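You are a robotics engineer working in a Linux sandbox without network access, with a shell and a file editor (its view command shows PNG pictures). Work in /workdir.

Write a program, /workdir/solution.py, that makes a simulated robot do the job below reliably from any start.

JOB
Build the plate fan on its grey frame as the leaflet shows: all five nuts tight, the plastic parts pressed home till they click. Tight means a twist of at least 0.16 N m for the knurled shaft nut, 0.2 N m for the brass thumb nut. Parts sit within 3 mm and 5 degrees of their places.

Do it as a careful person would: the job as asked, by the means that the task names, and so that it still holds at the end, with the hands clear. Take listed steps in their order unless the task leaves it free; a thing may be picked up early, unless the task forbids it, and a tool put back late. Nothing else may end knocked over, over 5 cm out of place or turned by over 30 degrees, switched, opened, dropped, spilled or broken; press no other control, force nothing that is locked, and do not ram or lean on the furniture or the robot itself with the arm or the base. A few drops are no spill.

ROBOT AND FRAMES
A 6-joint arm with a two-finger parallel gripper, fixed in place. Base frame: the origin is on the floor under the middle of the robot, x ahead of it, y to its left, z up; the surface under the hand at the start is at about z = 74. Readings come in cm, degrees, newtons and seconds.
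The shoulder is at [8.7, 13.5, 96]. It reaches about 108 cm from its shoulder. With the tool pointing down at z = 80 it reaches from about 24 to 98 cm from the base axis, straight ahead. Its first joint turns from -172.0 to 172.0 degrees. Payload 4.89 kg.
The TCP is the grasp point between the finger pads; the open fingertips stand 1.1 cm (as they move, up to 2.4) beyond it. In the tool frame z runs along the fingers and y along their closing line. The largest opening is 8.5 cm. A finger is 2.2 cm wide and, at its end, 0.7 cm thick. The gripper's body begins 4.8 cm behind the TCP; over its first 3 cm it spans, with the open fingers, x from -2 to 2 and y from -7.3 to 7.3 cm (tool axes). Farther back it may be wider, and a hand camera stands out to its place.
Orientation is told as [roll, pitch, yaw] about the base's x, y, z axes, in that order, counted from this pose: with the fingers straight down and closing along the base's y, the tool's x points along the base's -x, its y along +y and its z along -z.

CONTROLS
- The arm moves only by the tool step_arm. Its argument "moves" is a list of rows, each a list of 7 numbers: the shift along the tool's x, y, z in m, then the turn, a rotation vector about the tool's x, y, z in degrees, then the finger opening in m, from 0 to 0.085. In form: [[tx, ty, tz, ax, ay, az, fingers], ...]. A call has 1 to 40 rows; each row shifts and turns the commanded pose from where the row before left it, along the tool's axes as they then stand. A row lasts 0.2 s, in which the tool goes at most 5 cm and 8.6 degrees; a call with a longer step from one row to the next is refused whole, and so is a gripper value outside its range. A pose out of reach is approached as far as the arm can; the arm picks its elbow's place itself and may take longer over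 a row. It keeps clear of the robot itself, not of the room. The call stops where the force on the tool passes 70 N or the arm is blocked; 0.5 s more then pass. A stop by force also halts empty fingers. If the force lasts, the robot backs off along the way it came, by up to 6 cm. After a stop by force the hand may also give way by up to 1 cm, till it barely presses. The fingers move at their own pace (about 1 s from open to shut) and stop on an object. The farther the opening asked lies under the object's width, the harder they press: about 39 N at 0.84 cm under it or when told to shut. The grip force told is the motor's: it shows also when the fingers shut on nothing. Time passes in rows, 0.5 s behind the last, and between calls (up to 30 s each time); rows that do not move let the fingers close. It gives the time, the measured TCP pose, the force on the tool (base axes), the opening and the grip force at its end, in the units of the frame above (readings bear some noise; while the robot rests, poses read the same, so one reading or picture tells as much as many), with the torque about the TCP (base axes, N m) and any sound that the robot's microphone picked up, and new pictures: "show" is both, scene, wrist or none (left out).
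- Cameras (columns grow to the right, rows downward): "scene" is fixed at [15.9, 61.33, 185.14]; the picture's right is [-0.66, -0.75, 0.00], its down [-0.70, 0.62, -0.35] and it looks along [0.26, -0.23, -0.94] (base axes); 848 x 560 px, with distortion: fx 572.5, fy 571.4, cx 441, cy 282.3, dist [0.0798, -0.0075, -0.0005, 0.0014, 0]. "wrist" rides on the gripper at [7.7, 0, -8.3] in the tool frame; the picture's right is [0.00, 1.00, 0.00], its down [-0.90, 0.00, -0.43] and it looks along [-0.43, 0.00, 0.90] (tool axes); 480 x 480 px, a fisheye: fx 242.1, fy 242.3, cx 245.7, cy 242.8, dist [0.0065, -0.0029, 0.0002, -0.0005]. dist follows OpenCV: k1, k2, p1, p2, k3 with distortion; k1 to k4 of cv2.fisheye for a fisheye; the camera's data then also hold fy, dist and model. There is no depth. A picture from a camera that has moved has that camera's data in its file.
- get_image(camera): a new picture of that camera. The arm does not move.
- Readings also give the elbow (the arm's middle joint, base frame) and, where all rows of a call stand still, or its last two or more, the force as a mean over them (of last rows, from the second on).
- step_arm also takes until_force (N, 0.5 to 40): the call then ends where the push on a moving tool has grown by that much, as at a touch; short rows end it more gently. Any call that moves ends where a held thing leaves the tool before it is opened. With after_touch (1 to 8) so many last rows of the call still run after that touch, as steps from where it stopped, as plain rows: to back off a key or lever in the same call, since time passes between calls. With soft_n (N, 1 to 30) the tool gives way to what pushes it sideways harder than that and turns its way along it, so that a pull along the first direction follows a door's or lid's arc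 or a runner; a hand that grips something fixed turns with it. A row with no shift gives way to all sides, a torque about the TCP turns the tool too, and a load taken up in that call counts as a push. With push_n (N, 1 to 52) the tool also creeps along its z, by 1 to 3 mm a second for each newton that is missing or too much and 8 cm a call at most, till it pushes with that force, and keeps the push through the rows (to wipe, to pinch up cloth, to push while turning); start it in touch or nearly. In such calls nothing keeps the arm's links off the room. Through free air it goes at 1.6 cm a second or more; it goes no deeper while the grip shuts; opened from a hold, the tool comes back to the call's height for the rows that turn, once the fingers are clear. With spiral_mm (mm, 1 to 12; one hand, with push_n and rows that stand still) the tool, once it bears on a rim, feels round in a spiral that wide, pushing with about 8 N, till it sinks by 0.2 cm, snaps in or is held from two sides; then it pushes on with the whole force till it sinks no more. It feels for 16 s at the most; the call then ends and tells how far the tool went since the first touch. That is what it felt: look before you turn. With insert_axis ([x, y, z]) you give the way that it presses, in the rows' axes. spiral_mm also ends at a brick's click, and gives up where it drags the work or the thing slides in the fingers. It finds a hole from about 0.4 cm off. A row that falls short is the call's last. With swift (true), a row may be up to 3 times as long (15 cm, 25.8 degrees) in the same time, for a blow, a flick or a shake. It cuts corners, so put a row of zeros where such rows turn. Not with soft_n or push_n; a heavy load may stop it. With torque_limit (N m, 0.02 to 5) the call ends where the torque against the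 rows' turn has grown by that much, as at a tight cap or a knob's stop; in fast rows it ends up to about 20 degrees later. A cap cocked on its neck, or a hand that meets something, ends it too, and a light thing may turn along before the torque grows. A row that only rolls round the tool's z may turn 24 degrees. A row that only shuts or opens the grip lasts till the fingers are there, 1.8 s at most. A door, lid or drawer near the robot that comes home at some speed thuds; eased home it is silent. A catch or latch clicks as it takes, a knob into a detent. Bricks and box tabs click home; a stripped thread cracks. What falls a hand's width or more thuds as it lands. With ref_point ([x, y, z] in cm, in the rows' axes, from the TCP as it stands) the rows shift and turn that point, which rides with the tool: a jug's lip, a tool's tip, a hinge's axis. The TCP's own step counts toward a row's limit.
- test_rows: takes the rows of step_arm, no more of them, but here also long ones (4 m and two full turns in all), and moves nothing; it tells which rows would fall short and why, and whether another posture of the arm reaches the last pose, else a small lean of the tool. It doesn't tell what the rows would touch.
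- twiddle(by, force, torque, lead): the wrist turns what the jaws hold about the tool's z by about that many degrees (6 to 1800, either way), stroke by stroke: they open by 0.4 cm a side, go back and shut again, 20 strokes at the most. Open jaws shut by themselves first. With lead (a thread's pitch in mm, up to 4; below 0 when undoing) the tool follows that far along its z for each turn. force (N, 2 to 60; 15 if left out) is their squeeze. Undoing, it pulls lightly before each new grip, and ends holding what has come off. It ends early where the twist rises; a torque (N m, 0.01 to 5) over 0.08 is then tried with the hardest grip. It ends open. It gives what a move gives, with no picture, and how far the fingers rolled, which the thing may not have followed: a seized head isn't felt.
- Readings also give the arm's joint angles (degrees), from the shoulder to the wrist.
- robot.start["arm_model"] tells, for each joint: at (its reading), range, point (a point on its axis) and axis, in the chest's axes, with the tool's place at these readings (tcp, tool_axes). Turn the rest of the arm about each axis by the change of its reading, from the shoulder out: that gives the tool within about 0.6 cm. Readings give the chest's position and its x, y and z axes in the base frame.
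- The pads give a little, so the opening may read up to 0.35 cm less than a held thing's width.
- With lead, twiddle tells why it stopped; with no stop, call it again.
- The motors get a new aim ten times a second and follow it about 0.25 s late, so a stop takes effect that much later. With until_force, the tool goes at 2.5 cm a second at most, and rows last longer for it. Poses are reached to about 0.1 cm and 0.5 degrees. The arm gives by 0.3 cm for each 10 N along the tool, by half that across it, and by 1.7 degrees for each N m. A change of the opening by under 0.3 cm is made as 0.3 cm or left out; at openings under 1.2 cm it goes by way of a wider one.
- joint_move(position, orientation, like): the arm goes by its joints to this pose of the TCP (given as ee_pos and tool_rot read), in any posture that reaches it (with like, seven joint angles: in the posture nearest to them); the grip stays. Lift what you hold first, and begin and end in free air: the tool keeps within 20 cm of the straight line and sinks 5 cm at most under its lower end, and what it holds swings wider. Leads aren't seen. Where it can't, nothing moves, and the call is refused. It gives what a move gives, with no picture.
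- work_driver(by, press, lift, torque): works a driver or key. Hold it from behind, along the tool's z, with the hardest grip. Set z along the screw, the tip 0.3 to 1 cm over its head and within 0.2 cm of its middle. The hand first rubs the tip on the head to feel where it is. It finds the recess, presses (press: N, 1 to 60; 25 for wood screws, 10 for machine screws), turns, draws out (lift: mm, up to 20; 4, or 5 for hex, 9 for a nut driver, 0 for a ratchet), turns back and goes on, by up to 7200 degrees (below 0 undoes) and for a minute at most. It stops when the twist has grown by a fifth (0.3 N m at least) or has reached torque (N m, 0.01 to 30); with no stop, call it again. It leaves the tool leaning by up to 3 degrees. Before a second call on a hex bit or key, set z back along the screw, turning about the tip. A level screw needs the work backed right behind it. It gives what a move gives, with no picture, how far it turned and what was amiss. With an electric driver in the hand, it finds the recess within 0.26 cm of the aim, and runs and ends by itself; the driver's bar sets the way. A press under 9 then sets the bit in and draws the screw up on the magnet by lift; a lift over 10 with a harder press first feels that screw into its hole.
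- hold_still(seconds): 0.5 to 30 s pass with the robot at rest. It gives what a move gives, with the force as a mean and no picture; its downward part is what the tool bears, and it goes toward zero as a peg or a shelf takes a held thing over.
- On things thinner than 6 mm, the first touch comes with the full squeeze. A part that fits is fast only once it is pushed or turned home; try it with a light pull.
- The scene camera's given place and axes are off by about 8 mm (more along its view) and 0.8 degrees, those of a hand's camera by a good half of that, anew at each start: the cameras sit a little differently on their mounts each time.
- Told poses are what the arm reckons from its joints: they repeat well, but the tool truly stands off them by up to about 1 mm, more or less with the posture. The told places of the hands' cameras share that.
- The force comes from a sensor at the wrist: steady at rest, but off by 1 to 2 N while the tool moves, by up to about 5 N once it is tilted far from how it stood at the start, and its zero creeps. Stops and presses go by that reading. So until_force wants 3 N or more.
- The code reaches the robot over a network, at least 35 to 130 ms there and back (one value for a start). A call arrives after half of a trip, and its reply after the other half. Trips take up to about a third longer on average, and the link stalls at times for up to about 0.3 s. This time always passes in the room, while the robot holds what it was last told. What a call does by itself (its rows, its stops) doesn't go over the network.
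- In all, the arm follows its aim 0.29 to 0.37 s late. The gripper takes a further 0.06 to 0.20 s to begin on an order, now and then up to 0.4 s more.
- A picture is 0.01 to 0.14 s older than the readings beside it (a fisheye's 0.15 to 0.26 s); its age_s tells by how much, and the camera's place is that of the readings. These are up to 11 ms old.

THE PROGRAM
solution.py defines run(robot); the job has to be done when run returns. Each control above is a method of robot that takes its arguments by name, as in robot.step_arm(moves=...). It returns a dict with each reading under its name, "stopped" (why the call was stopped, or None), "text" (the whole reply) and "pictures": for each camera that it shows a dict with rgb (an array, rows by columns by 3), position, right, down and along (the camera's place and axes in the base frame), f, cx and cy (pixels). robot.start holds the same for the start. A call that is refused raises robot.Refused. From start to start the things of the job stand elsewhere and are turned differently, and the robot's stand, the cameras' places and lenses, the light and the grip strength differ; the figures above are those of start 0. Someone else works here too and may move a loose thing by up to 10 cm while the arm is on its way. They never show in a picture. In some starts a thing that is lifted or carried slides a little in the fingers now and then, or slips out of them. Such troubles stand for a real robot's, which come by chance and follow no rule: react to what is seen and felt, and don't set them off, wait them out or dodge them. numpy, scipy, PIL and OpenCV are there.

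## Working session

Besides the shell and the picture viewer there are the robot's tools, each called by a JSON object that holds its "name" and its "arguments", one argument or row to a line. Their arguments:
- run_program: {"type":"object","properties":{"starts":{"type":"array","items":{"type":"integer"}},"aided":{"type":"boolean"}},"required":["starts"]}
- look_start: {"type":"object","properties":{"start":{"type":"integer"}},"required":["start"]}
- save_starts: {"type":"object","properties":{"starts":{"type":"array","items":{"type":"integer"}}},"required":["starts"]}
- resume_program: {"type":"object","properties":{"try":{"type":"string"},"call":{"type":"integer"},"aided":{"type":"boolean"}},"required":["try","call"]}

Start 0 reads:
time: 0.0
ee_pos: [55.91, 3.65, 101.41]
tool_rot: [0.0, 0.1, 0.0]
contact_force: [0.0, 0.0, 0.0]
moment: [0.0, 0.0, 0.0]
finger_gap: 8.53
grasp_force: 0.0
joint angles: [-11.3, 1.7, 0.0, 107.5, 109.1, 90.0, -11.3]
elbow: [7.31, 0.41, 138.49]
chest position: [0.01, 0.01, 95.98]
chest axes: [[1.0, 0.0, 0.0], [0.0, 1.0, 0.0], [0.0, 0.0, 1.0]]
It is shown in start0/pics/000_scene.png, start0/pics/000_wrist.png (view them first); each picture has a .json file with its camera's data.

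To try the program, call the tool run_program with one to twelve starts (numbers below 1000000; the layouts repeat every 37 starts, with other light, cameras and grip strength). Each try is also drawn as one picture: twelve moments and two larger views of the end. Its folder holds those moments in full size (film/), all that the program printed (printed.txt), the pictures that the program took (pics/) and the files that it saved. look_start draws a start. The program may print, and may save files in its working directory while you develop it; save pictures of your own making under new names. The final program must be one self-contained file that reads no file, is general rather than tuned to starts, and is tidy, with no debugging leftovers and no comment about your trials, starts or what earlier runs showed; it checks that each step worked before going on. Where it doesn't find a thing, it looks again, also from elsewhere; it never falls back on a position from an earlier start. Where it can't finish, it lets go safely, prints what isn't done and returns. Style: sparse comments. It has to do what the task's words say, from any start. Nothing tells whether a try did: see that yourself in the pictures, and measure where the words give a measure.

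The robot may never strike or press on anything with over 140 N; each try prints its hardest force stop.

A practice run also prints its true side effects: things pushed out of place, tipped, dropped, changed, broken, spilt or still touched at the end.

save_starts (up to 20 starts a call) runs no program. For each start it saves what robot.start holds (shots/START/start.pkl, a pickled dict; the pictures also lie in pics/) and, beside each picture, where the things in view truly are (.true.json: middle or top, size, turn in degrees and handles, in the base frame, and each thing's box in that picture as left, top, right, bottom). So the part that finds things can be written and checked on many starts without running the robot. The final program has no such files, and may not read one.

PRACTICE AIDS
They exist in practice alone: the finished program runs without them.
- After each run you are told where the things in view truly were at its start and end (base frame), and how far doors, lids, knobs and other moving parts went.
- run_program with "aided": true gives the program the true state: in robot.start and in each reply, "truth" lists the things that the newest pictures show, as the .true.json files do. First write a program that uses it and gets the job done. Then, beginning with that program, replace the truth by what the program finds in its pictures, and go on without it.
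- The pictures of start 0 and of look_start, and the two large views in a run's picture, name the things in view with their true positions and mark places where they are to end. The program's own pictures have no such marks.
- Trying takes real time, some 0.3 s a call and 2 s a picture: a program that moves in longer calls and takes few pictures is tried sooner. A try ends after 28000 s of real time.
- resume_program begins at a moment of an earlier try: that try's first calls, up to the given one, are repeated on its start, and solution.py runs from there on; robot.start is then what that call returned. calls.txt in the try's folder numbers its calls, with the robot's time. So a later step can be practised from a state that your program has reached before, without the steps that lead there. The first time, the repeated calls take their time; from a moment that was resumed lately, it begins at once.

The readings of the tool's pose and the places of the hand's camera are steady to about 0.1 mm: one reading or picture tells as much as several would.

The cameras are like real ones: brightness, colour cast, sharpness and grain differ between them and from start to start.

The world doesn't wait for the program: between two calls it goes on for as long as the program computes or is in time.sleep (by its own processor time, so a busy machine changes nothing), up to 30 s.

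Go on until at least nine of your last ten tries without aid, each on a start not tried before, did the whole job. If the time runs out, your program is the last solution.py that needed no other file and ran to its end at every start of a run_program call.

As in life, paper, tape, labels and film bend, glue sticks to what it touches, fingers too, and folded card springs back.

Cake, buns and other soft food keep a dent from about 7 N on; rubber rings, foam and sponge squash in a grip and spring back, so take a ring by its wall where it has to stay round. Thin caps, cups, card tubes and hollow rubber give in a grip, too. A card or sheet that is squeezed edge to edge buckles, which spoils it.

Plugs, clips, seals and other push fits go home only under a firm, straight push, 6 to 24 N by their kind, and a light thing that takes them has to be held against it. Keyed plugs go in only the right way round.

```bash
cd /workdir; ls -laR . | head -50; nproc; free -g; python3 -c "import cv2, scipy, numpy, sys; print(cv2.__version__, scipy.__version__, numpy.__version__, sys.version)"; cat start0/pics/*.json
```

```text
.:
total 16
drwxr-xr-x  4 agent agent 4096 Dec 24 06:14 .
drwxr-xr-x 22 root  root  4096 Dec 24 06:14 ..
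drwxr-xr-x  2 agent agent 4096 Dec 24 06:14 pics
drwxr-xr-x  3 agent agent 4096 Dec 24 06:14 start0

./pics:
total 8
drwxr-xr-x 2 agent agent 4096 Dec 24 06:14 .
drwxr-xr-x 4 agent agent 4096 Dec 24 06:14 ..

./start0:
total 12
drwxr-xr-x 3 agent agent 4096 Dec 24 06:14 .
drwxr-xr-x 4 agent agent 4096 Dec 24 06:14 ..
drwxr-xr-x 2 agent agent 4096 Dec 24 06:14 pics

./start0/pics:
total 1048
drwxr-xr-x 2 agent agent   4096 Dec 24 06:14 .
drwxr-xr-x 3 agent agent   4096 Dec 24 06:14 ..
-rw-r--r-- 1 agent agent    274 Jan  1  1970 000_scene.json
-rw-r--r-- 1 agent agent 750747 Jan  1  1970 000_scene.png
-rw-r--r-- 1 agent agent    268 Jan  1  1970 000_wrist.json
-rw-r--r-- 1 agent agent 301171 Jan  1  1970 000_wrist.png
2
               total        used        free      shared  buff/cache   available
Mem:               3           0           3           0           0           3
Swap:              0           0           0
4.12.0 1.16.1 2.3.5 3.13.15 (main, Aug  5 2026, 12:25:43) [GCC 15.3.0]
{"position": [15.9, 61.33, 185.14], "right": [-0.6642, -0.7475, 0.0], "down": [-0.7016, 0.6234, -0.3452], "along": [0.258, -0.2293, -0.9385], "f": 572.5, "cx": 441.0, "cy": 282.3, "fy": 571.4, "dist": [0.0798, -0.0075, -0.0005, 0.0014, 0], "model": "radial", "age_s": 0.044}{"position": [48.24, 3.58, 109.8], "right": [-0.0001, 1.0, -0.0001], "down": [0.9033, 0.0002, 0.429], "along": [0.429, -0.0001, -0.9033], "f": 242.1, "cx": 245.7, "cy": 242.8, "fy": 242.3, "dist": [0.0065, -0.0029, 0.0002, -0.0005], "model": "fisheye", "age_s": 0.214}
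```

View /workdir/start0/pics/000_scene.png

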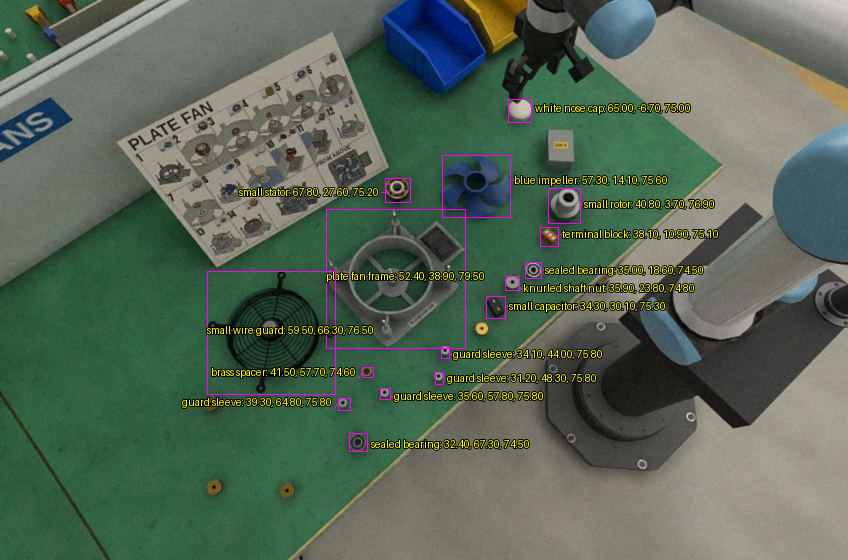

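View /workdir/start0/pics/000_wrist.png

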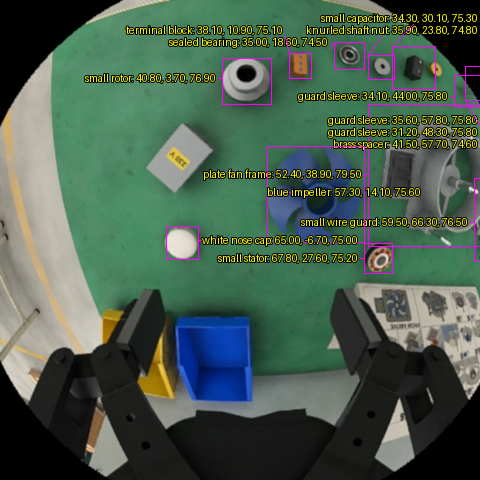

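{"name": "save_starts", "arguments": {
  "starts": [0,1,2,3,4,5,6,7,8,9,10,11]
}}

```text
shots/0: start.pkl, pics/000_scene.true.json, pics/000_wrist.true.json
shots/1: start.pkl, pics/000_scene.true.json, pics/000_wrist.true.json
shots/2: start.pkl, pics/000_scene.true.json, pics/000_wrist.true.json
shots/3: start.pkl, pics/000_scene.true.json, pics/000_wrist.true.json
shots/4: start.pkl, pics/000_scene.true.json, pics/000_wrist.true.json
shots/5: start.pkl, pics/000_scene.true.json, pics/000_wrist.true.json
shots/6: start.pkl, pics/000_scene.true.json, pics/000_wrist.true.json
shots/7: start.pkl, pics/000_scene.true.json, pics/000_wrist.true.json
shots/8: start.pkl, pics/000_scene.true.json, pics/000_wrist.true.json
shots/9: start.pkl, pics/000_scene.true.json, pics/000_wrist.true.json
shots/10: start.pkl, pics/000_scene.true.json, pics/000_wrist.true.json
shots/11: start.pkl, pics/000_scene.true.json, pics/000_wrist.true.json
```

{"name": "look_start", "arguments": {
  "start": 1
}}

```text
time: 0.0
ee_pos: [45.69, 30.5, 109.38]
tool_rot: [0.0, 0.1, 0.1]
contact_force: [0.0, 0.0, 0.0]
moment: [0.0, 0.0, 0.0]
finger_gap: 8.53
grasp_force: 0.1
joint angles: [22.0, -0.9, 0.0, 98.0, 97.1, 90.0, 21.9]
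elbow: [5.08, 0.41, 138.49]
chest position: [0.02, 0.01, 96.01]
chest axes: [[1.0, 0.0, 0.0], [0.0, 1.0, 0.0], [0.0, 0.0, 1.0]]
pictures: runs/002_start1/pics/000_scene.png, runs/002_start1/pics/000_wrist.png
```

```bash
cd /workdir; cat shots/0/pics/000_scene.true.json; echo; python3 -c "
import pickle
d=pickle.load(open('shots/0/start.pkl','rb'))
for k,v in d.items():
    if k=='pictures':
        for c,p in v.items(): print(c,{a:(b.shape if a=='rgb' else b) for a,b in p.items()})
    else: print(k,repr(v))
"
```

```text
{"time_s": 0.0, "things": [{"name": "plate fan frame", "centre": [52.4, 38.9, 79.5], "size": [26.2, 20.0, 11.0], "yaw": -90.0, "tilt": 0, "foot_top_z": [74.0, 85.0], "box": [326, 209, 465, 348]}, {"name": "small stator", "centre": [67.8, 27.6, 75.2], "size": [5.2, 5.2, 2.4], "yaw": 156.0, "tilt": 0, "foot_top_z": [74.0, 76.4], "box": [385, 178, 410, 202]}, {"name": "sealed bearing", "centre": [32.4, 67.3, 74.5], "size": [3.2, 3.2, 1.0], "yaw": 96.0, "tilt": 0, "foot_top_z": [74.0, 75.0], "box": [349, 433, 367, 451]}, {"name": "sealed bearing", "centre": [35.0, 18.6, 74.5], "size": [3.2, 3.2, 1.0], "yaw": -179.0, "tilt": 0, "foot_top_z": [74.0, 75.0], "box": [525, 262, 541, 278]}, {"name": "brass spacer", "centre": [41.5, 57.7, 74.6], "size": [1.9, 1.9, 1.2], "yaw": 90.0, "tilt": 0, "foot_top_z": [74.0, 75.2], "box": [362, 367, 373, 377]}, {"name": "small rotor", "centre": [40.8, 3.7, 76.9], "size": [6.1, 6.1, 5.7], "yaw": -118.0, "tilt": 0, "foot_top_z": [74.0, 79.7], "box": [548, 188, 580, 223]}, {"name": "guard sleeve", "centre": [35.6, 57.8, 75.8], "size": [1.6, 1.6, 3.6], "yaw": 22.0, "tilt": 0, "foot_top_z": [74.0, 77.6], "box": [380, 388, 390, 399]}, {"name": "guard sleeve", "centre": [34.1, 44.0, 75.8], "size": [1.6, 1.6, 3.6], "yaw": 156.0, "tilt":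 0, "foot_top_z": [74.0, 77.6], "box": [441, 346, 449, 358]}, {"name": "guard sleeve", "centre": [31.2, 48.3, 75.8], "size": [1.6, 1.6, 3.6], "yaw": 102.0, "tilt": 0, "foot_top_z": [74.0, 77.6], "box": [435, 372, 443, 384]}, {"name": "guard sleeve", "centre": [39.3, 64.8, 75.8], "size": [1.6, 1.6, 3.6], "yaw": 145.0, "tilt": 0, "foot_top_z": [74.0, 77.6], "box": [338, 398, 350, 410]}, {"name": "small wire guard", "centre": [59.5, 66.3, 76.5], "size": [17.8, 17.8, 5.0], "yaw": -1.0, "tilt": 0, "foot_top_z": [74.0, 79.0], "box": [207, 271, 335, 394]}, {"name": "knurled shaft nut", "centre": [35.9, 23.8, 74.8], "size": [2.7, 2.7, 1.5], "yaw": 87.0, "tilt": 0, "foot_top_z": [74.0, 75.5], "box": [505, 276, 519, 290]}, {"name": "blue impeller", "centre": [57.3, 14.1, 75.6], "size": [14.5, 14.8, 3.2], "yaw": -88.0, "tilt": 0, "foot_top_z": [74.0, 77.2], "box": [442, 155, 510, 217]}, {"name": "white nose cap", "centre": [65.0, -6.7, 75.0], "size": [5.2, 5.2, 2.0], "yaw": 142.0, "tilt": 0, "foot_top_z": [74.0, 76.0], "box": [508, 99, 531, 122]}, {"name": "terminal block", "centre": [38.1, 10.9, 75.1], "size": [3.0, 1.8, 2.2], "yaw": -179.0, "tilt": 0, "foot_top_z": [74.0, 76.2], "box": [540, 227, 558, 246]}, {"name": "small capacitor", "centre": [34.3, 30.1, 75.3], "size": [3.6, 2.0, 2.6], "yaw": 166.0, "tilt": 0, "foot_top_z": [74.0, 76.6], "box": [486, 296, 505, 318]}]}
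stopped None
text 'time: 0.0\nee_pos: [55.91, 3.65, 101.41]\ntool_rot: [0.0, 0.1, 0.0]\ncontact_force: [0.0, 0.0, 0.0]\nmoment: [0.0, 0.0, 0.0]\nfinger_gap: 8.53\ngrasp_force: 0.0\njoint angles: [-11.3, 1.7, 0.0, 107.5, 109.1, 90.0, -11.3]\nelbow: [7.31, 0.41, 138.49]\nchest position: [0.01, 0.01, 95.98]\nchest axes: [[1.0, 0.0, 0.0], [0.0, 1.0, 0.0], [0.0, 0.0, 1.0]]'
time 0.0
ee_pos [55.91, 3.65, 101.41]
tool_rot [0.0, 0.1, 0.0]
contact_force [0.0, 0.0, 0.0]
moment [0.0, 0.0, 0.0]
finger_gap 8.53
grasp_force 0.0
joint angles [-11.3, 1.7, 0.0, 107.5, 109.1, 90.0, -11.3]
elbow [7.31, 0.41, 138.49]
chest position [0.01, 0.01, 95.98]
chest axes [[1.0, 0.0, 0.0], [0.0, 1.0, 0.0], [0.0, 0.0, 1.0]]
scene {'position': array([ 15.9 ,  61.33, 185.14]), 'right': array([-0.6642, -0.7475,  0.    ]), 'down': array([-0.7016,  0.6234, -0.3452]), 'along': array([ 0.258 , -0.2293, -0.9385]), 'f': 572.5, 'cx': 441.0, 'cy': 282.3, 'fy': 571.4, 'dist': array([ 0.0798, -0.0075, -0.0005,  0.0014,  0.    ]), 'model': 'radial', 'age_s': 0.044, 'rgb': (560, 848, 3)}
wrist {'position': array([ 48.24,   3.58, 109.8 ]), 'right': array([-1.e-04,  1.e+00, -1.e-04]), 'down': array([9.033e-01, 2.000e-04, 4.290e-01]), 'along': array([ 4.290e-01, -1.000e-04, -9.033e-01]), 'f': 242.1, 'cx': 245.7, 'cy': 242.8, 'fy': 242.3, 'dist': array([ 0.0065, -0.0029,  0.0002, -0.0005]), 'model': 'fisheye', 'age_s': 0.214, 'rgb': (480, 480, 3)}
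arm_model {'at': [-11.33, 1.66, 0.0, 107.5, 109.09, 90.01, -11.33], 'range': [[-170.0, 170.0], [-95.0, 112.0], [0.0, 0.0], [2.0, 164.0], [-66.0, 273.0], [-170.0, 170.0], [-175.0, 175.0]], 'point': [[6.0, 0.0, 0.0], [8.71, 13.53, 0.0], [8.71, 13.53, 0.0], [7.34, 0.44, 42.48], [43.65, -6.83, 29.62], [46.15, 5.62, 29.62], [55.94, 3.66, 19.61]], 'axis': [[0.0, 0.0, 1.0], [0.1965, 0.9805, 0.0], [0.0, 0.0, 0.0], [0.1965, 0.9805, 0.0], [-0.1965, -0.9805, 0.0], [-0.9805, 0.1965, 0.0011], [-0.0012, 0.0, -1.0]], 'slides': [False, False, False, False, False, False, False], 'tcp': [55.92, 3.66, 5.4], 'tool_axes': [[-1.0, -0.0001, 0.0012], [-0.0001, 1.0, 0.0], [-0.0012, 0.0, -1.0]]}
```

View /workdir/runs/002_start1/pics/000_scene.png

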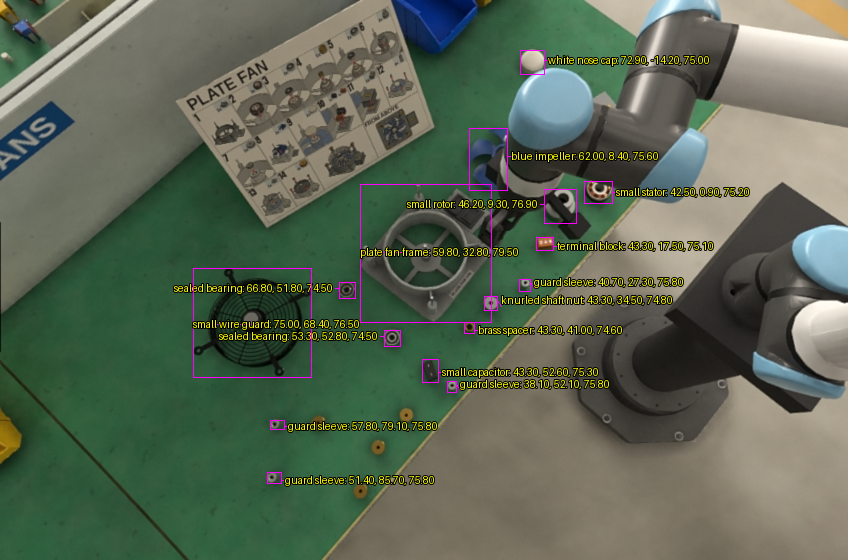

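View /workdir/shots/0/pics/000_scene.png

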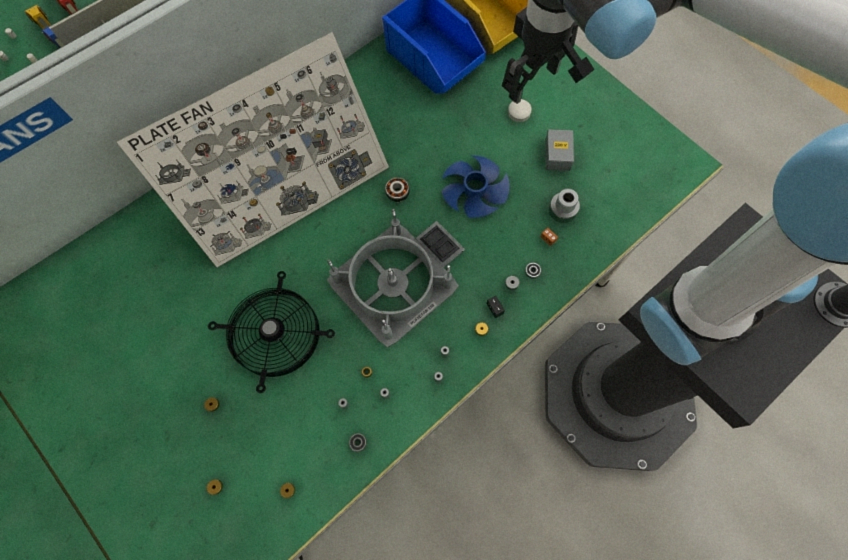

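```bash
mkdir -p /workdir/dev; cd /workdir; cat > dev/geo.py <<'E'
import numpy as np, cv2, pickle, json
def rays(cam, uv):
    uv=np.asarray(uv,float).reshape(-1,1,2)
    K=np.array([[cam['f'],0,cam['cx']],[0,cam['fy'],cam['cy']],[0,0,1.]])
    d=np.array(cam['dist'],float)
    n=(cv2.fisheye.undistortPoints(uv,K,d) if cam['model']=='fisheye' else cv2.undistortPoints(uv,K,d)).reshape(-1,2)
    R=np.array([cam['right'],cam['down'],cam['along']])
    v=np.c_[n,np.ones(len(n))]@R
    return v/np.linalg.norm(v,axis=1,keepdims=True)
def onz(cam,uv,z):
    v=rays(cam,uv);p=np.array(cam['position'])
    return p+v*((z-p[2])/v[:,2])[:,None]
def proj(cam,P):
    P=np.asarray(P,float); sh=P.shape[:-1]; P=P.reshape(-1,3)
    R=np.array([cam['right'],cam['down'],cam['along']])
    q=(P-np.array(cam['position']))@R.T
    d=cam['dist']
    if cam['model']=='fisheye':
        r=np.hypot(q[:,0],q[:,1])+1e-12; t=np.arctan2(r,q[:,2]); t2=t*t
        s=t*(1+t2*(d[0]+t2*(d[1]+t2*(d[2]+t2*d[3]))))/r
        x,y=q[:,0]*s,q[:,1]*s
    else:
        a,b=q[:,0]/q[:,2],q[:,1]/q[:,2]; r2=a*a+b*b
        k=1+r2*(d[0]+r2*(d[1]+r2*d[4]))
        x=a*k+2*d[2]*a*b+d[3]*(r2+2*a*a); y=b*k+d[2]*(r2+2*b*b)+2*d[3]*a*b
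    return np.stack([cam['f']*x+cam['cx'],cam['fy']*y+cam['cy']],-1).reshape(*sh,2)
E
cd dev; python3 -c "
from geo import *
d=pickle.load(open('../shots/0/start.pkl','rb'))
print(d.keys())
c=d['scene'] if 'scene' in d else d['pictures']['scene']
print(onz(c,[(217,266),(387,167)],74))
for z in (85,90,95,100): print(onz(c,[(118,141),(332,33)],z))
"
cd ..; python3 -c "
from PIL import Image
im=Image.open('shots/0/pics/000_scene.png').crop((100,20,400,280)).resize((1200,1040),Image.LANCZOS); im.save('dev/a.png')
ims=[Image.open(f'shots/{i}/pics/000_scene.png') for i in range(2,12)]
W=Image.new('RGB',(848*2,560*3))
for k,i in enumerate(ims[:6]): W.paste(i,((k%2)*848,(k//2)*560))
W.save('dev/b.png')
"
```

```text
dict_keys(['stopped', 'text', 'time', 'ee_pos', 'tool_rot', 'contact_force', 'moment', 'finger_gap', 'grasp_force', 'joint angles', 'elbow', 'chest position', 'chest axes', 'pictures', 'arm_model'])
[[79.91760133 66.43409219 74.        ]
 [74.91085571 24.97370601 74.        ]]
[[108.65102183  65.05793505  85.        ]
 [102.48419487  16.1652834   85.        ]]
[[104.01995424  64.87179888  90.        ]
 [ 98.16103755  18.42036212  90.        ]]
[[99.38888664 64.68566272 95.        ]
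 [93.83788022 20.67544084 95.        ]]
[[ 94.75781904  64.49952656 100.        ]
 [ 89.5147229   22.93051956 100.        ]]
```

View /workdir/dev/a.png

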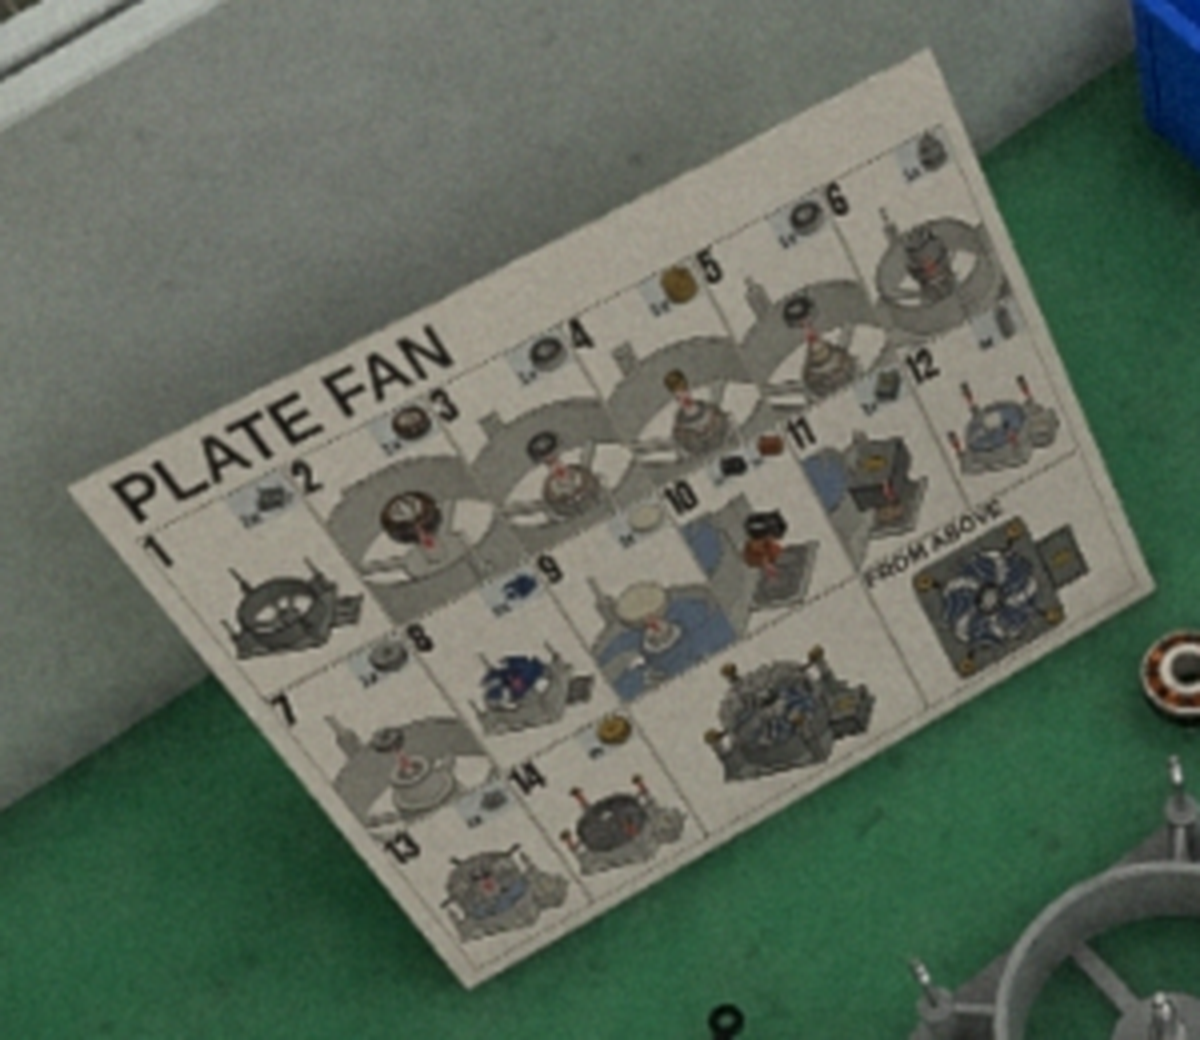

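View /workdir/dev/b.png

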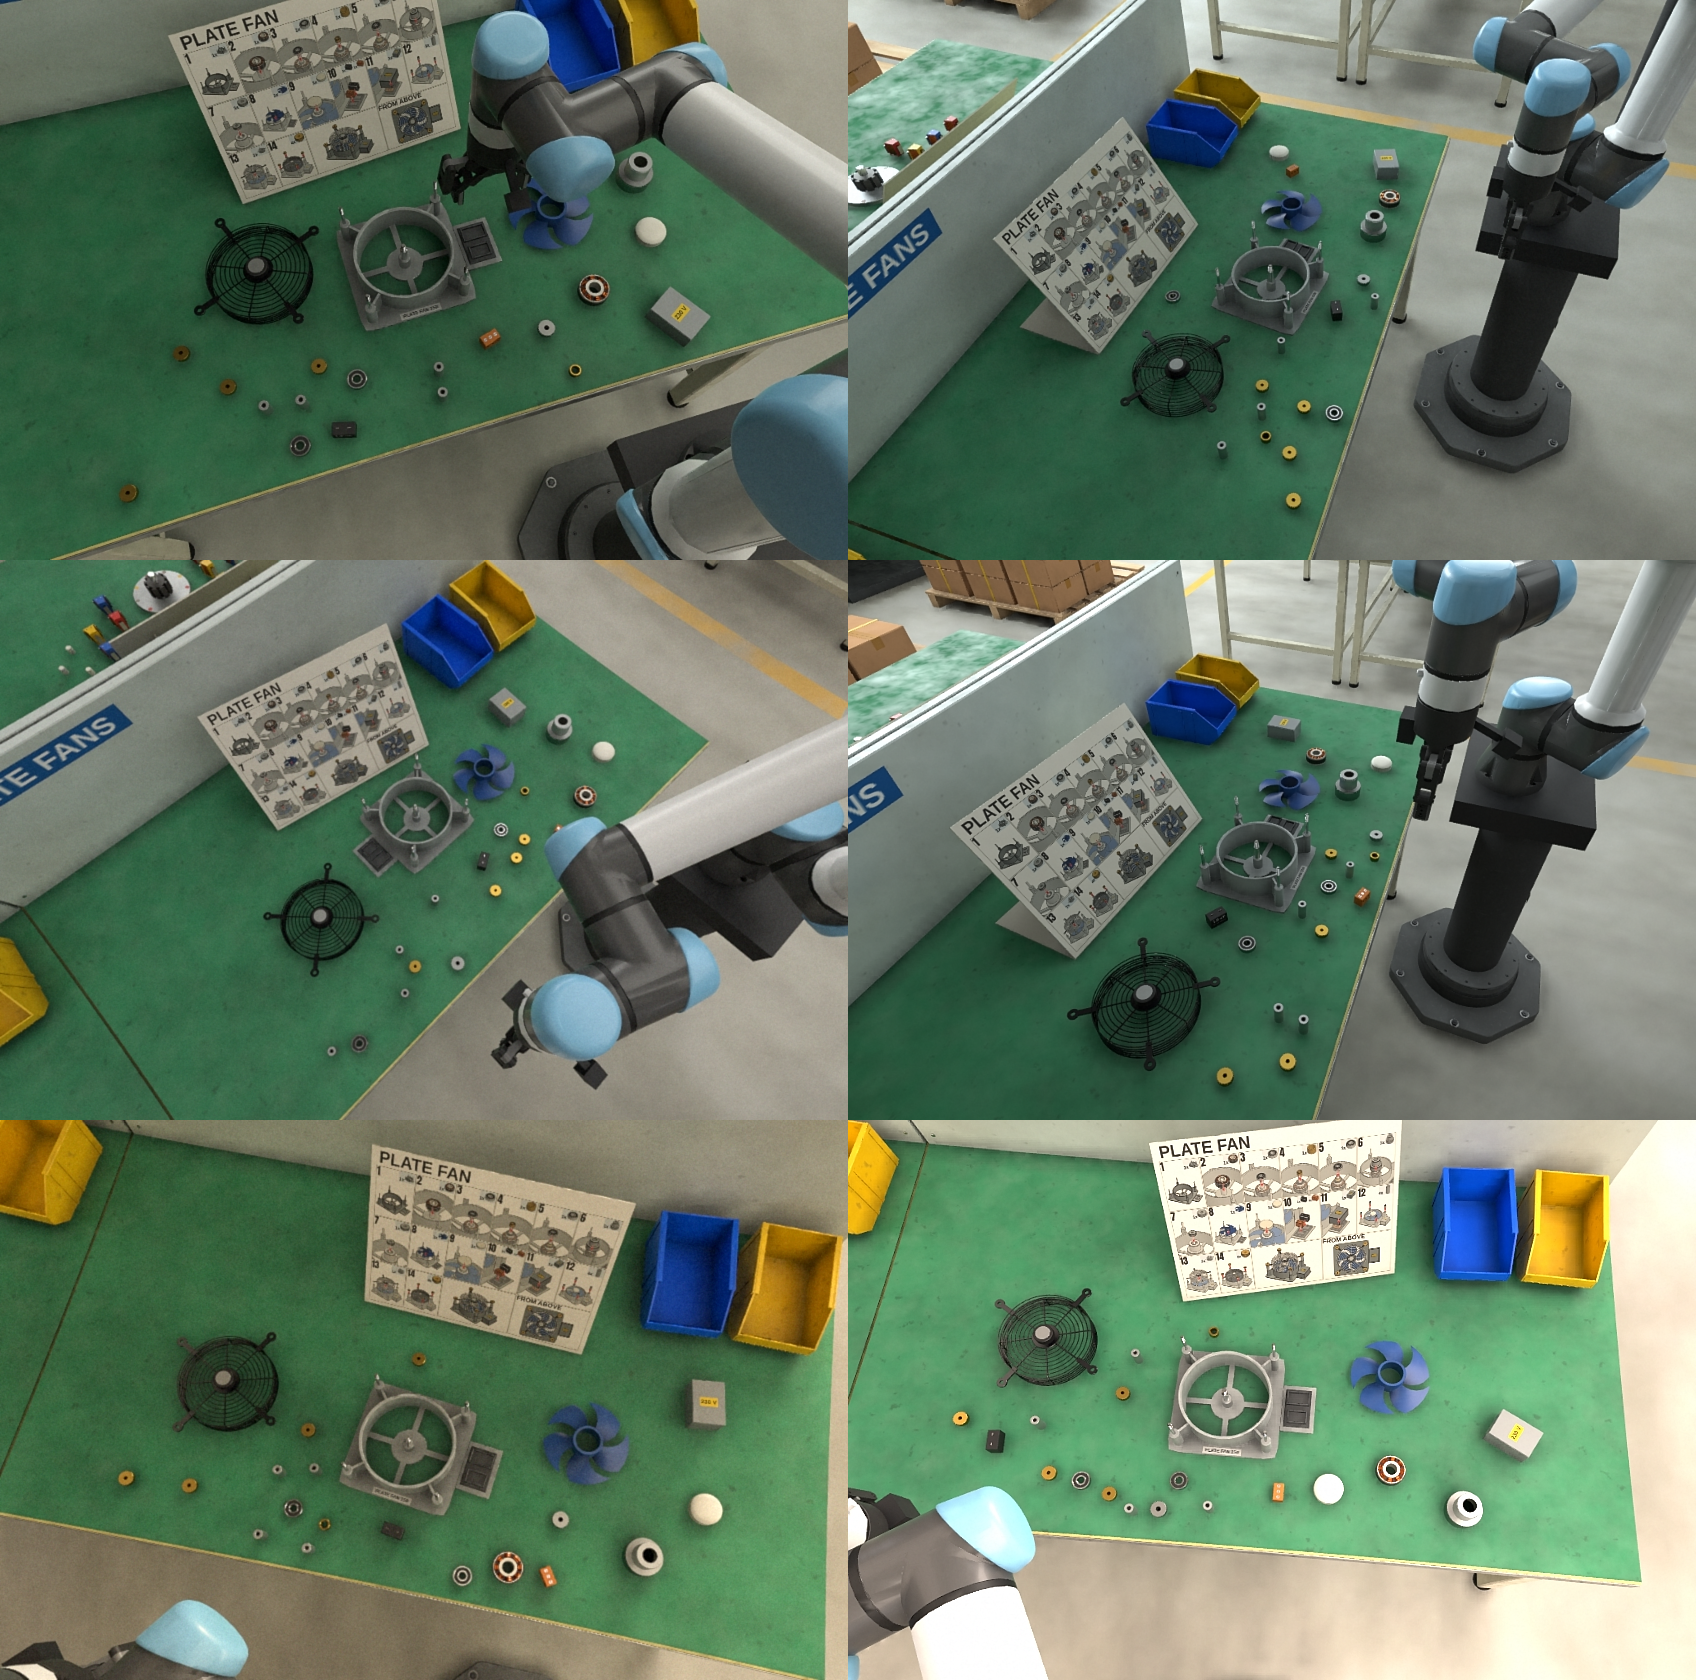

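```bash
cd /workdir; cat > dev/arm0.py <<'E'
import numpy as np, pickle, os
from scipy.spatial.transform import Rotation as Rot
R0=np.diag([-1.,1,-1])
def rpy(r,p,y): return Rot.from_euler('xyz',[r,p,y],degrees=True).as_matrix()@R0
class Arm:
    def __init__(s,robot):
        s.r=robot; s.take(robot.start); s.gap=s.last['finger_gap']; s.gap=min(s.gap,8.5); s.log=[]
    def take(s,o):
        s.last=o; s.p=np.array(o['ee_pos'],float); s.R=rpy(*o['tool_rot']); return o
    def rows(s,p,R,step=4.5,ang=8,gap=None):
        if gap is not None: s.gap=gap
        rv=Rot.from_matrix(s.R.T@R).as_rotvec(degrees=True)
        n=max(1,int(np.ceil(max(np.linalg.norm(p-s.p)/step,np.linalg.norm(rv)/ang))))
        out=[];Rc=s.R
        for i in range(n):
            out.append([*(Rc.T@(p-s.p)/n/100),*(rv/n),s.gap/100])
            Rc=Rc@Rot.from_rotvec(rv/n,degrees=True).as_matrix()
        return [[float(x) for x in r] for r in out]
    def go(s,p,R=None,step=4.5,ang=8,gap=None,**k):
        R=s.R if R is None else R
        rows=s.rows(np.array(p,float),R,step,ang,gap)
        for i in range(0,len(rows),40):
            o=s.take(s.r.step_arm(moves=rows[i:i+40],**k))
            if o['stopped']: break
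        return o
    def pic(s,name,cam='wrist'):
        o=s.r.get_image(camera=cam); c=o['pictures'][cam]
        pickle.dump(dict(cam=c,p=s.p,R=s.R,truth=o.get('truth')),open(name+'.pkl','wb')); return c
E
cat > solution.py <<'E'
import sys,os
sys.path.insert(0,'/workdir/dev')
def run(robot):
    print(os.getcwd(), os.listdir('.'), os.path.exists('/workdir/dev/arm0.py'))
    from arm0 import Arm,rpy,np
    a=Arm(robot)
    print(robot.start.get('truth'))
    b0=np.array([79.9,66.4,74]);b1=np.array([74.9,25,74]);t0=np.array([94.8,64.5,100])
    u=b1-b0;v=t0-b0;n=np.cross(u,v);n/=np.linalg.norm(n)
    if n[2]<0:n=-n
    print(n)
    R=rpy(0,-25,-7)
    a.go([60,40,105],R)
    for k,(fu,fv) in enumerate([(.18,.72),(.5,.72),(.82,.72),(.82,.42),(.5,.42),(.18,.42),(.18,.25),(.5,.25),(.82,.25)]):
        c=b0+fu*u+fv*v+n*14
        p=c-R@np.array([7.7,0,-8.3])
        print(p,(p-b0)@n)
        o=a.go(p,R); print(o['text'])
        a.pic(f'leaf{k}')
E
```

```text
(no output)
```

{"name": "run_program", "arguments": {
  "starts": [0],
  "aided": true
}}

```text
start 0: the program ran to its end; ended at 20 s after 19 calls; force stops 0; side effects: none; picture: runs/003_start0/film.png
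truly, at the start (base frame, cm): plate fan frame middle [52.4, 38.9, 79.5], turned -90.0 degrees; small stator middle [67.8, 27.6, 75.2], turned 156.0 degrees; sealed bearing middle [32.4, 67.3, 74.5], turned 96.0 degrees; sealed bearing middle [35.0, 18.6, 74.5], turned -179.0 degrees; brass spacer middle [41.5, 57.7, 74.6], turned 90.0 degrees; small rotor middle [40.8, 3.7, 76.9], turned -118.0 degrees; guard sleeve middle [35.6, 57.8, 75.8], turned 22.0 degrees; guard sleeve middle [34.1, 44.0, 75.8], turned 156.0 degrees; guard sleeve middle [31.2, 48.3, 75.8], turned 102.0 degrees; guard sleeve middle [39.3, 64.8, 75.8], turned 145.0 degrees; small wire guard middle [59.5, 66.3, 76.5], turned -1.0 degrees; knurled shaft nut middle [35.9, 23.8, 74.8], turned 87.0 degrees; blue impeller middle [57.3, 14.1, 75.6], turned -88.0 degrees; white nose cap middle [65.0, -6.7, 75.0], turned 142.0 degrees; terminal block middle [38.1, 10.9, 75.1], turned -179.0 degrees; small capacitor middle [34.3, 30.1, 75.3], turned 166.0 degrees
truly, at the end (base frame, cm): plate fan frame middle [52.4, 38.9, 79.5], turned -90.0 degrees; small stator middle [67.8, 27.6, 75.2], turned 156.0 degrees; sealed bearing middle [32.4, 67.3, 74.5], turned 96.0 degrees; sealed bearing middle [35.0, 18.6, 74.5], turned -179.0 degrees; brass spacer middle [41.5, 57.7, 74.6], turned 90.0 degrees; small rotor middle [40.8, 3.7, 76.9], turned -118.0 degrees; guard sleeve middle [35.6, 57.8, 75.8], turned 22.0 degrees; guard sleeve middle [34.1, 44.0, 75.8], turned 156.0 degrees; guard sleeve middle [31.2, 48.3, 75.8], turned 102.0 degrees; guard sleeve middle [39.3, 64.8, 75.8], turned 145.0 degrees; small wire guard middle [59.5, 66.3, 76.5], turned -1.0 degrees; knurled shaft nut middle [35.9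, 23.8, 74.8], turned 87.0 degrees; blue impeller middle [57.3, 14.1, 75.6], turned -88.0 degrees; terminal block middle [38.1, 10.9, 75.1], turned -179.0 degrees; small capacitor middle [34.3, 30.1, 75.3], turned 166.0 degrees; terminal cover middle [51.3, -5.2, 75.9], turned -134.0 degrees
nts allow a turn about the tool's z of: [150.0, -190.0]
chest position: [0.01, 0.01, 95.98]
chest axes: [[1.0, 0.0, 0.0], [0.0, 1.0, 0.0], [0.0, 0.0, 1.0]]
[82.03109771 45.07754863 87.65502782] 2.7849287699262155
time: 12.5
ee_pos: [82.14, 44.91, 87.57]
tool_rot: [-0.1, -24.9, -7.3]
contact_force: [-0.6, 0.2, 2.0]
moment: [0.01, 0.03, -0.04]
finger_gap: 8.53
grasp_force: 0.1
joint angles: [25.4, 53.4, 0.0, 59.7, 134.5, 103.3, 30.3]
elbow: [36.49, 15.3, 121.31]
joints allow a turn about the tool's z of: [140.0, -200.0]
chest position: [0.01, 0.01, 95.98]
chest axes: [[1.0, 0.0, 0.0], [0.0, 1.0, 0.0], [0.0, 0.0, 1.0]]
[83.63109771 58.32554863 87.65502782] 2.784928769926221
time: 13.9
ee_pos: [83.59, 58.38, 87.65]
tool_rot: [0.0, -24.8, -7.0]
contact_force: [-1.6, -0.2, 2.6]
moment: [0.06, -0.07, 0.0]
finger_gap: 8.53
grasp_force: 0.1
joint angles: [32.9, 72.5, 0.0, 21.3, 113.3, 105.6, 37.2]
elbow: [39.6, 22.59, 108.8]
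joints allow a turn about the tool's z of: [130.0, -210.0]
chest position: [0.01, 0.01, 95.98]
chest axes: [[1.0, 0.0001, 0.0], [-0.0001, 1.0, 0.0], [0.0, 0.0, 1.0]]
[81.09809771 58.64854863 83.23502782] 2.7849287699262217
time: 16.0
ee_pos: [81.11, 58.72, 83.19]
tool_rot: [-0.1, -25.4, -6.9]
contact_force: [-1.0, 0.0, 2.6]
moment: [0.04, 0.02, -0.02]
finger_gap: 8.53
grasp_force: 0.1
joint angles: [34.1, 69.4, 0.0, 34.2, 123.3, 106.4, 38.2]
elbow: [38.62, 22.89, 110.9]
joints allow a turn about the tool's z of: [130.0, -210.0]
chest position: [0.01, 0.01, 95.98]
chest axes: [[1.0, 0.0, 0.0], [0.0, 1.0, 0.0], [0.0, 0.0, 1.0]]
[79.49809771 45.40054863 83.23502782] 2.784928769926217
time: 18.4
ee_pos: [79.51, 45.52, 83.23]
tool_rot: [0.1, -25.0, -7.0]
contact_force: [-0.7, 0.0, 2.0]
moment: [0.03, 0.03, -0.01]
finger_gap: 8.53
grasp_force: 0.0
joint angles: [26.6, 53.8, 0.0, 66.1, 141.1, 103.5, 31.1]
elbow: [36.3, 16.0, 121.09]
joints allow a turn about the tool's z of: [140.0, -200.0]
chest position: [0.01, 0.01, 95.98]
chest axes: [[1.0, 0.0, 0.0], [0.0, 1.0, 0.0], [0.0, 0.0, 1.0]]
[77.89809771 32.15254863 83.23502782] 2.7849287699262124
time: 19.8
ee_pos: [77.85, 32.07, 83.33]
tool_rot: [0.3, -25.0, -7.0]
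contact_force: [-0.9, 0.0, 2.8]
moment: [0.02, 0.04, -0.01]
finger_gap: 8.53
grasp_force: 0.0
joint angles: [17.3, 44.1, 0.0, 86.0, 153.2, 99.8, 22.2]
elbow: [34.02, 9.4, 126.5]
joints allow a turn about the tool's z of: [150.0, -190.0]
chest position: [0.01, 0.01, 95.98]
chest axes: [[1.0, -0.0001, 0.0], [0.0001, 1.0, 0.0], [0.0, 0.0, 1.0]]
```

```bash
cd /workdir; ls -R runs/003_start0 | head -60; head -c 1500 runs/003_start0/printed.txt; cat runs/003_start0/calls.txt | cut -c1-200; python3 -c "
import pickle,numpy as np,cv2,glob,sys
sys.path.insert(0,'dev')
from geo import *
b0=np.array([79.9,66.4,74]);b1=np.array([74.9,25,74]);t0=np.array([94.8,64.5,100])
u=b1-b0;v=t0-b0
ims=[]
for k,(fu,fv) in enumerate([(.18,.72),(.5,.72),(.82,.72),(.82,.42),(.5,.42),(.18,.42),(.18,.25),(.5,.25),(.82,.25)]):
    d=pickle.load(open(glob.glob(f'runs/003_start0/**/leaf{k}.pkl',recursive=True)[0],'rb'))
    U,V=np.meshgrid(np.linspace(fu-.2,fu+.2,600),np.linspace(fv+.2,fv-.28,520))
    m=proj(d['cam'],b0+U[...,None]*u+V[...,None]*v).astype('f4')
    ims.append(cv2.remap(d['cam']['rgb'],m[...,0],m[...,1],cv2.INTER_CUBIC)[...,::-1])
cv2.imwrite('dev/a.png',np.vstack([np.hstack(ims[:3]),np.hstack(ims[5:2:-1]),np.hstack(ims[6:])]))
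"
```

```text
runs/003_start0:
calls.txt
film
film.png
leaf0.pkl
leaf1.pkl
leaf2.pkl
leaf3.pkl
leaf4.pkl
leaf5.pkl
leaf6.pkl
leaf7.pkl
leaf8.pkl
pics
printed.txt
solution.py

runs/003_start0/film:
00_0s.png
01_0s.png
02_5s.png
03_5s.png
04_5s.png
05_12s.png
06_12s.png
07_18s.png
08_18s.png
09_18s.png
10_20s.png
11_20s.png

runs/003_start0/pics:
000_scene.json
000_scene.png
000_wrist.json
000_wrist.png
004_wrist.json
004_wrist.png
006_wrist.json
006_wrist.png
008_wrist.json
008_wrist.png
010_wrist.json
010_wrist.png
013_wrist.json
013_wrist.png
015_wrist.json
015_wrist.png
017_wrist.json
017_wrist.png
020_wrist.json
020_wrist.png
022_wrist.json
022_wrist.png
/workdir/runs/003_start0 ['.link', 'solution.py', 'printed.txt', 'pics'] True
[{'name': 'plate fan frame', 'centre': [52.4, 38.9, 79.5], 'size': [26.2, 20.0, 11.0], 'yaw': -90.0, 'tilt': 0, 'foot_top_z': [74.0, 85.0]}, {'name': 'small stator', 'centre': [67.8, 27.6, 75.2], 'size': [5.2, 5.2, 2.4], 'yaw': 156.0, 'tilt': 0, 'foot_top_z': [74.0, 76.4]}, {'name': 'sealed bearing', 'centre': [32.4, 67.3, 74.5], 'size': [3.2, 3.2, 1.0], 'yaw': 96.0, 'tilt': 0, 'foot_top_z': [74.0, 75.0]}, {'name': 'sealed bearing', 'centre': [35.0, 18.6, 74.5], 'size': [3.2, 3.2, 1.0], 'yaw': -179.0, 'tilt': 0, 'foot_top_z': [74.0, 75.0]}, {'name': 'brass spacer', 'centre': [41.5, 57.7, 74.6], 'size': [1.9, 1.9, 1.2], 'yaw': 90.0, 'tilt': 0, 'foot_top_z': [74.0, 75.2]}, {'name': 'small rotor', 'centre': [40.8, 3.7, 76.9], 'size': [6.1, 6.1, 5.7], 'yaw': -118.0, 'tilt': 0, 'foot_top_z': [74.0, 79.7]}, {'name': 'guard sleeve', 'centre': [35.6, 57.8, 75.8], 'size': [1.6, 1.6, 3.6], 'yaw': 22.0, 'tilt': 0, 'foot_top_z': [74.0, 77.6]}, {'name': 'guard sleeve', 'centre': [34.1, 44.0, 75.8], 'size': [1.6, 1.6, 3.6], 'yaw': 156.0, 'tilt': 0, 'foot_top_z':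 [74.0, 77.6]}, {'name': 'guard sleeve', 'centre': [31.2, 48.3, 75.8], 'size': [1.6, 1.6, 3.6], 'yaw': 102.0, 'tilt': 0, 'foot_top_z': [74.0, 77.6]}, {'name': 'guard sleeve', 'centre': [39.3, 64.8, 75.8], 'size': [1.6, 1.6, 3.6], 'yaw': 145.0, 'tilt': 0, 'foot_top_z': [74.0, 77.6]}, {'name': 'small wire guard', 'centre': [59.5, 66.3, 76.5], 'size': [17.8, 1 2.9 s step_arm
2 5.5 s step_arm
3 5.6 s get_image
4 7.1 s step_arm
5 7.2 s get_image
6 8.7 s step_arm
7 8.8 s get_image
8 10.1 s step_arm
9 10.2 s get_image
10 12.5 s step_arm
11 12.6 s get_image
12 13.9 s step_arm
13 14.0 s get_image
14 16.0 s step_arm
15 16.1 s get_image
16 18.4 s step_arm
17 18.5 s get_image
18 19.8 s step_arm
19 19.9 s get_image
```

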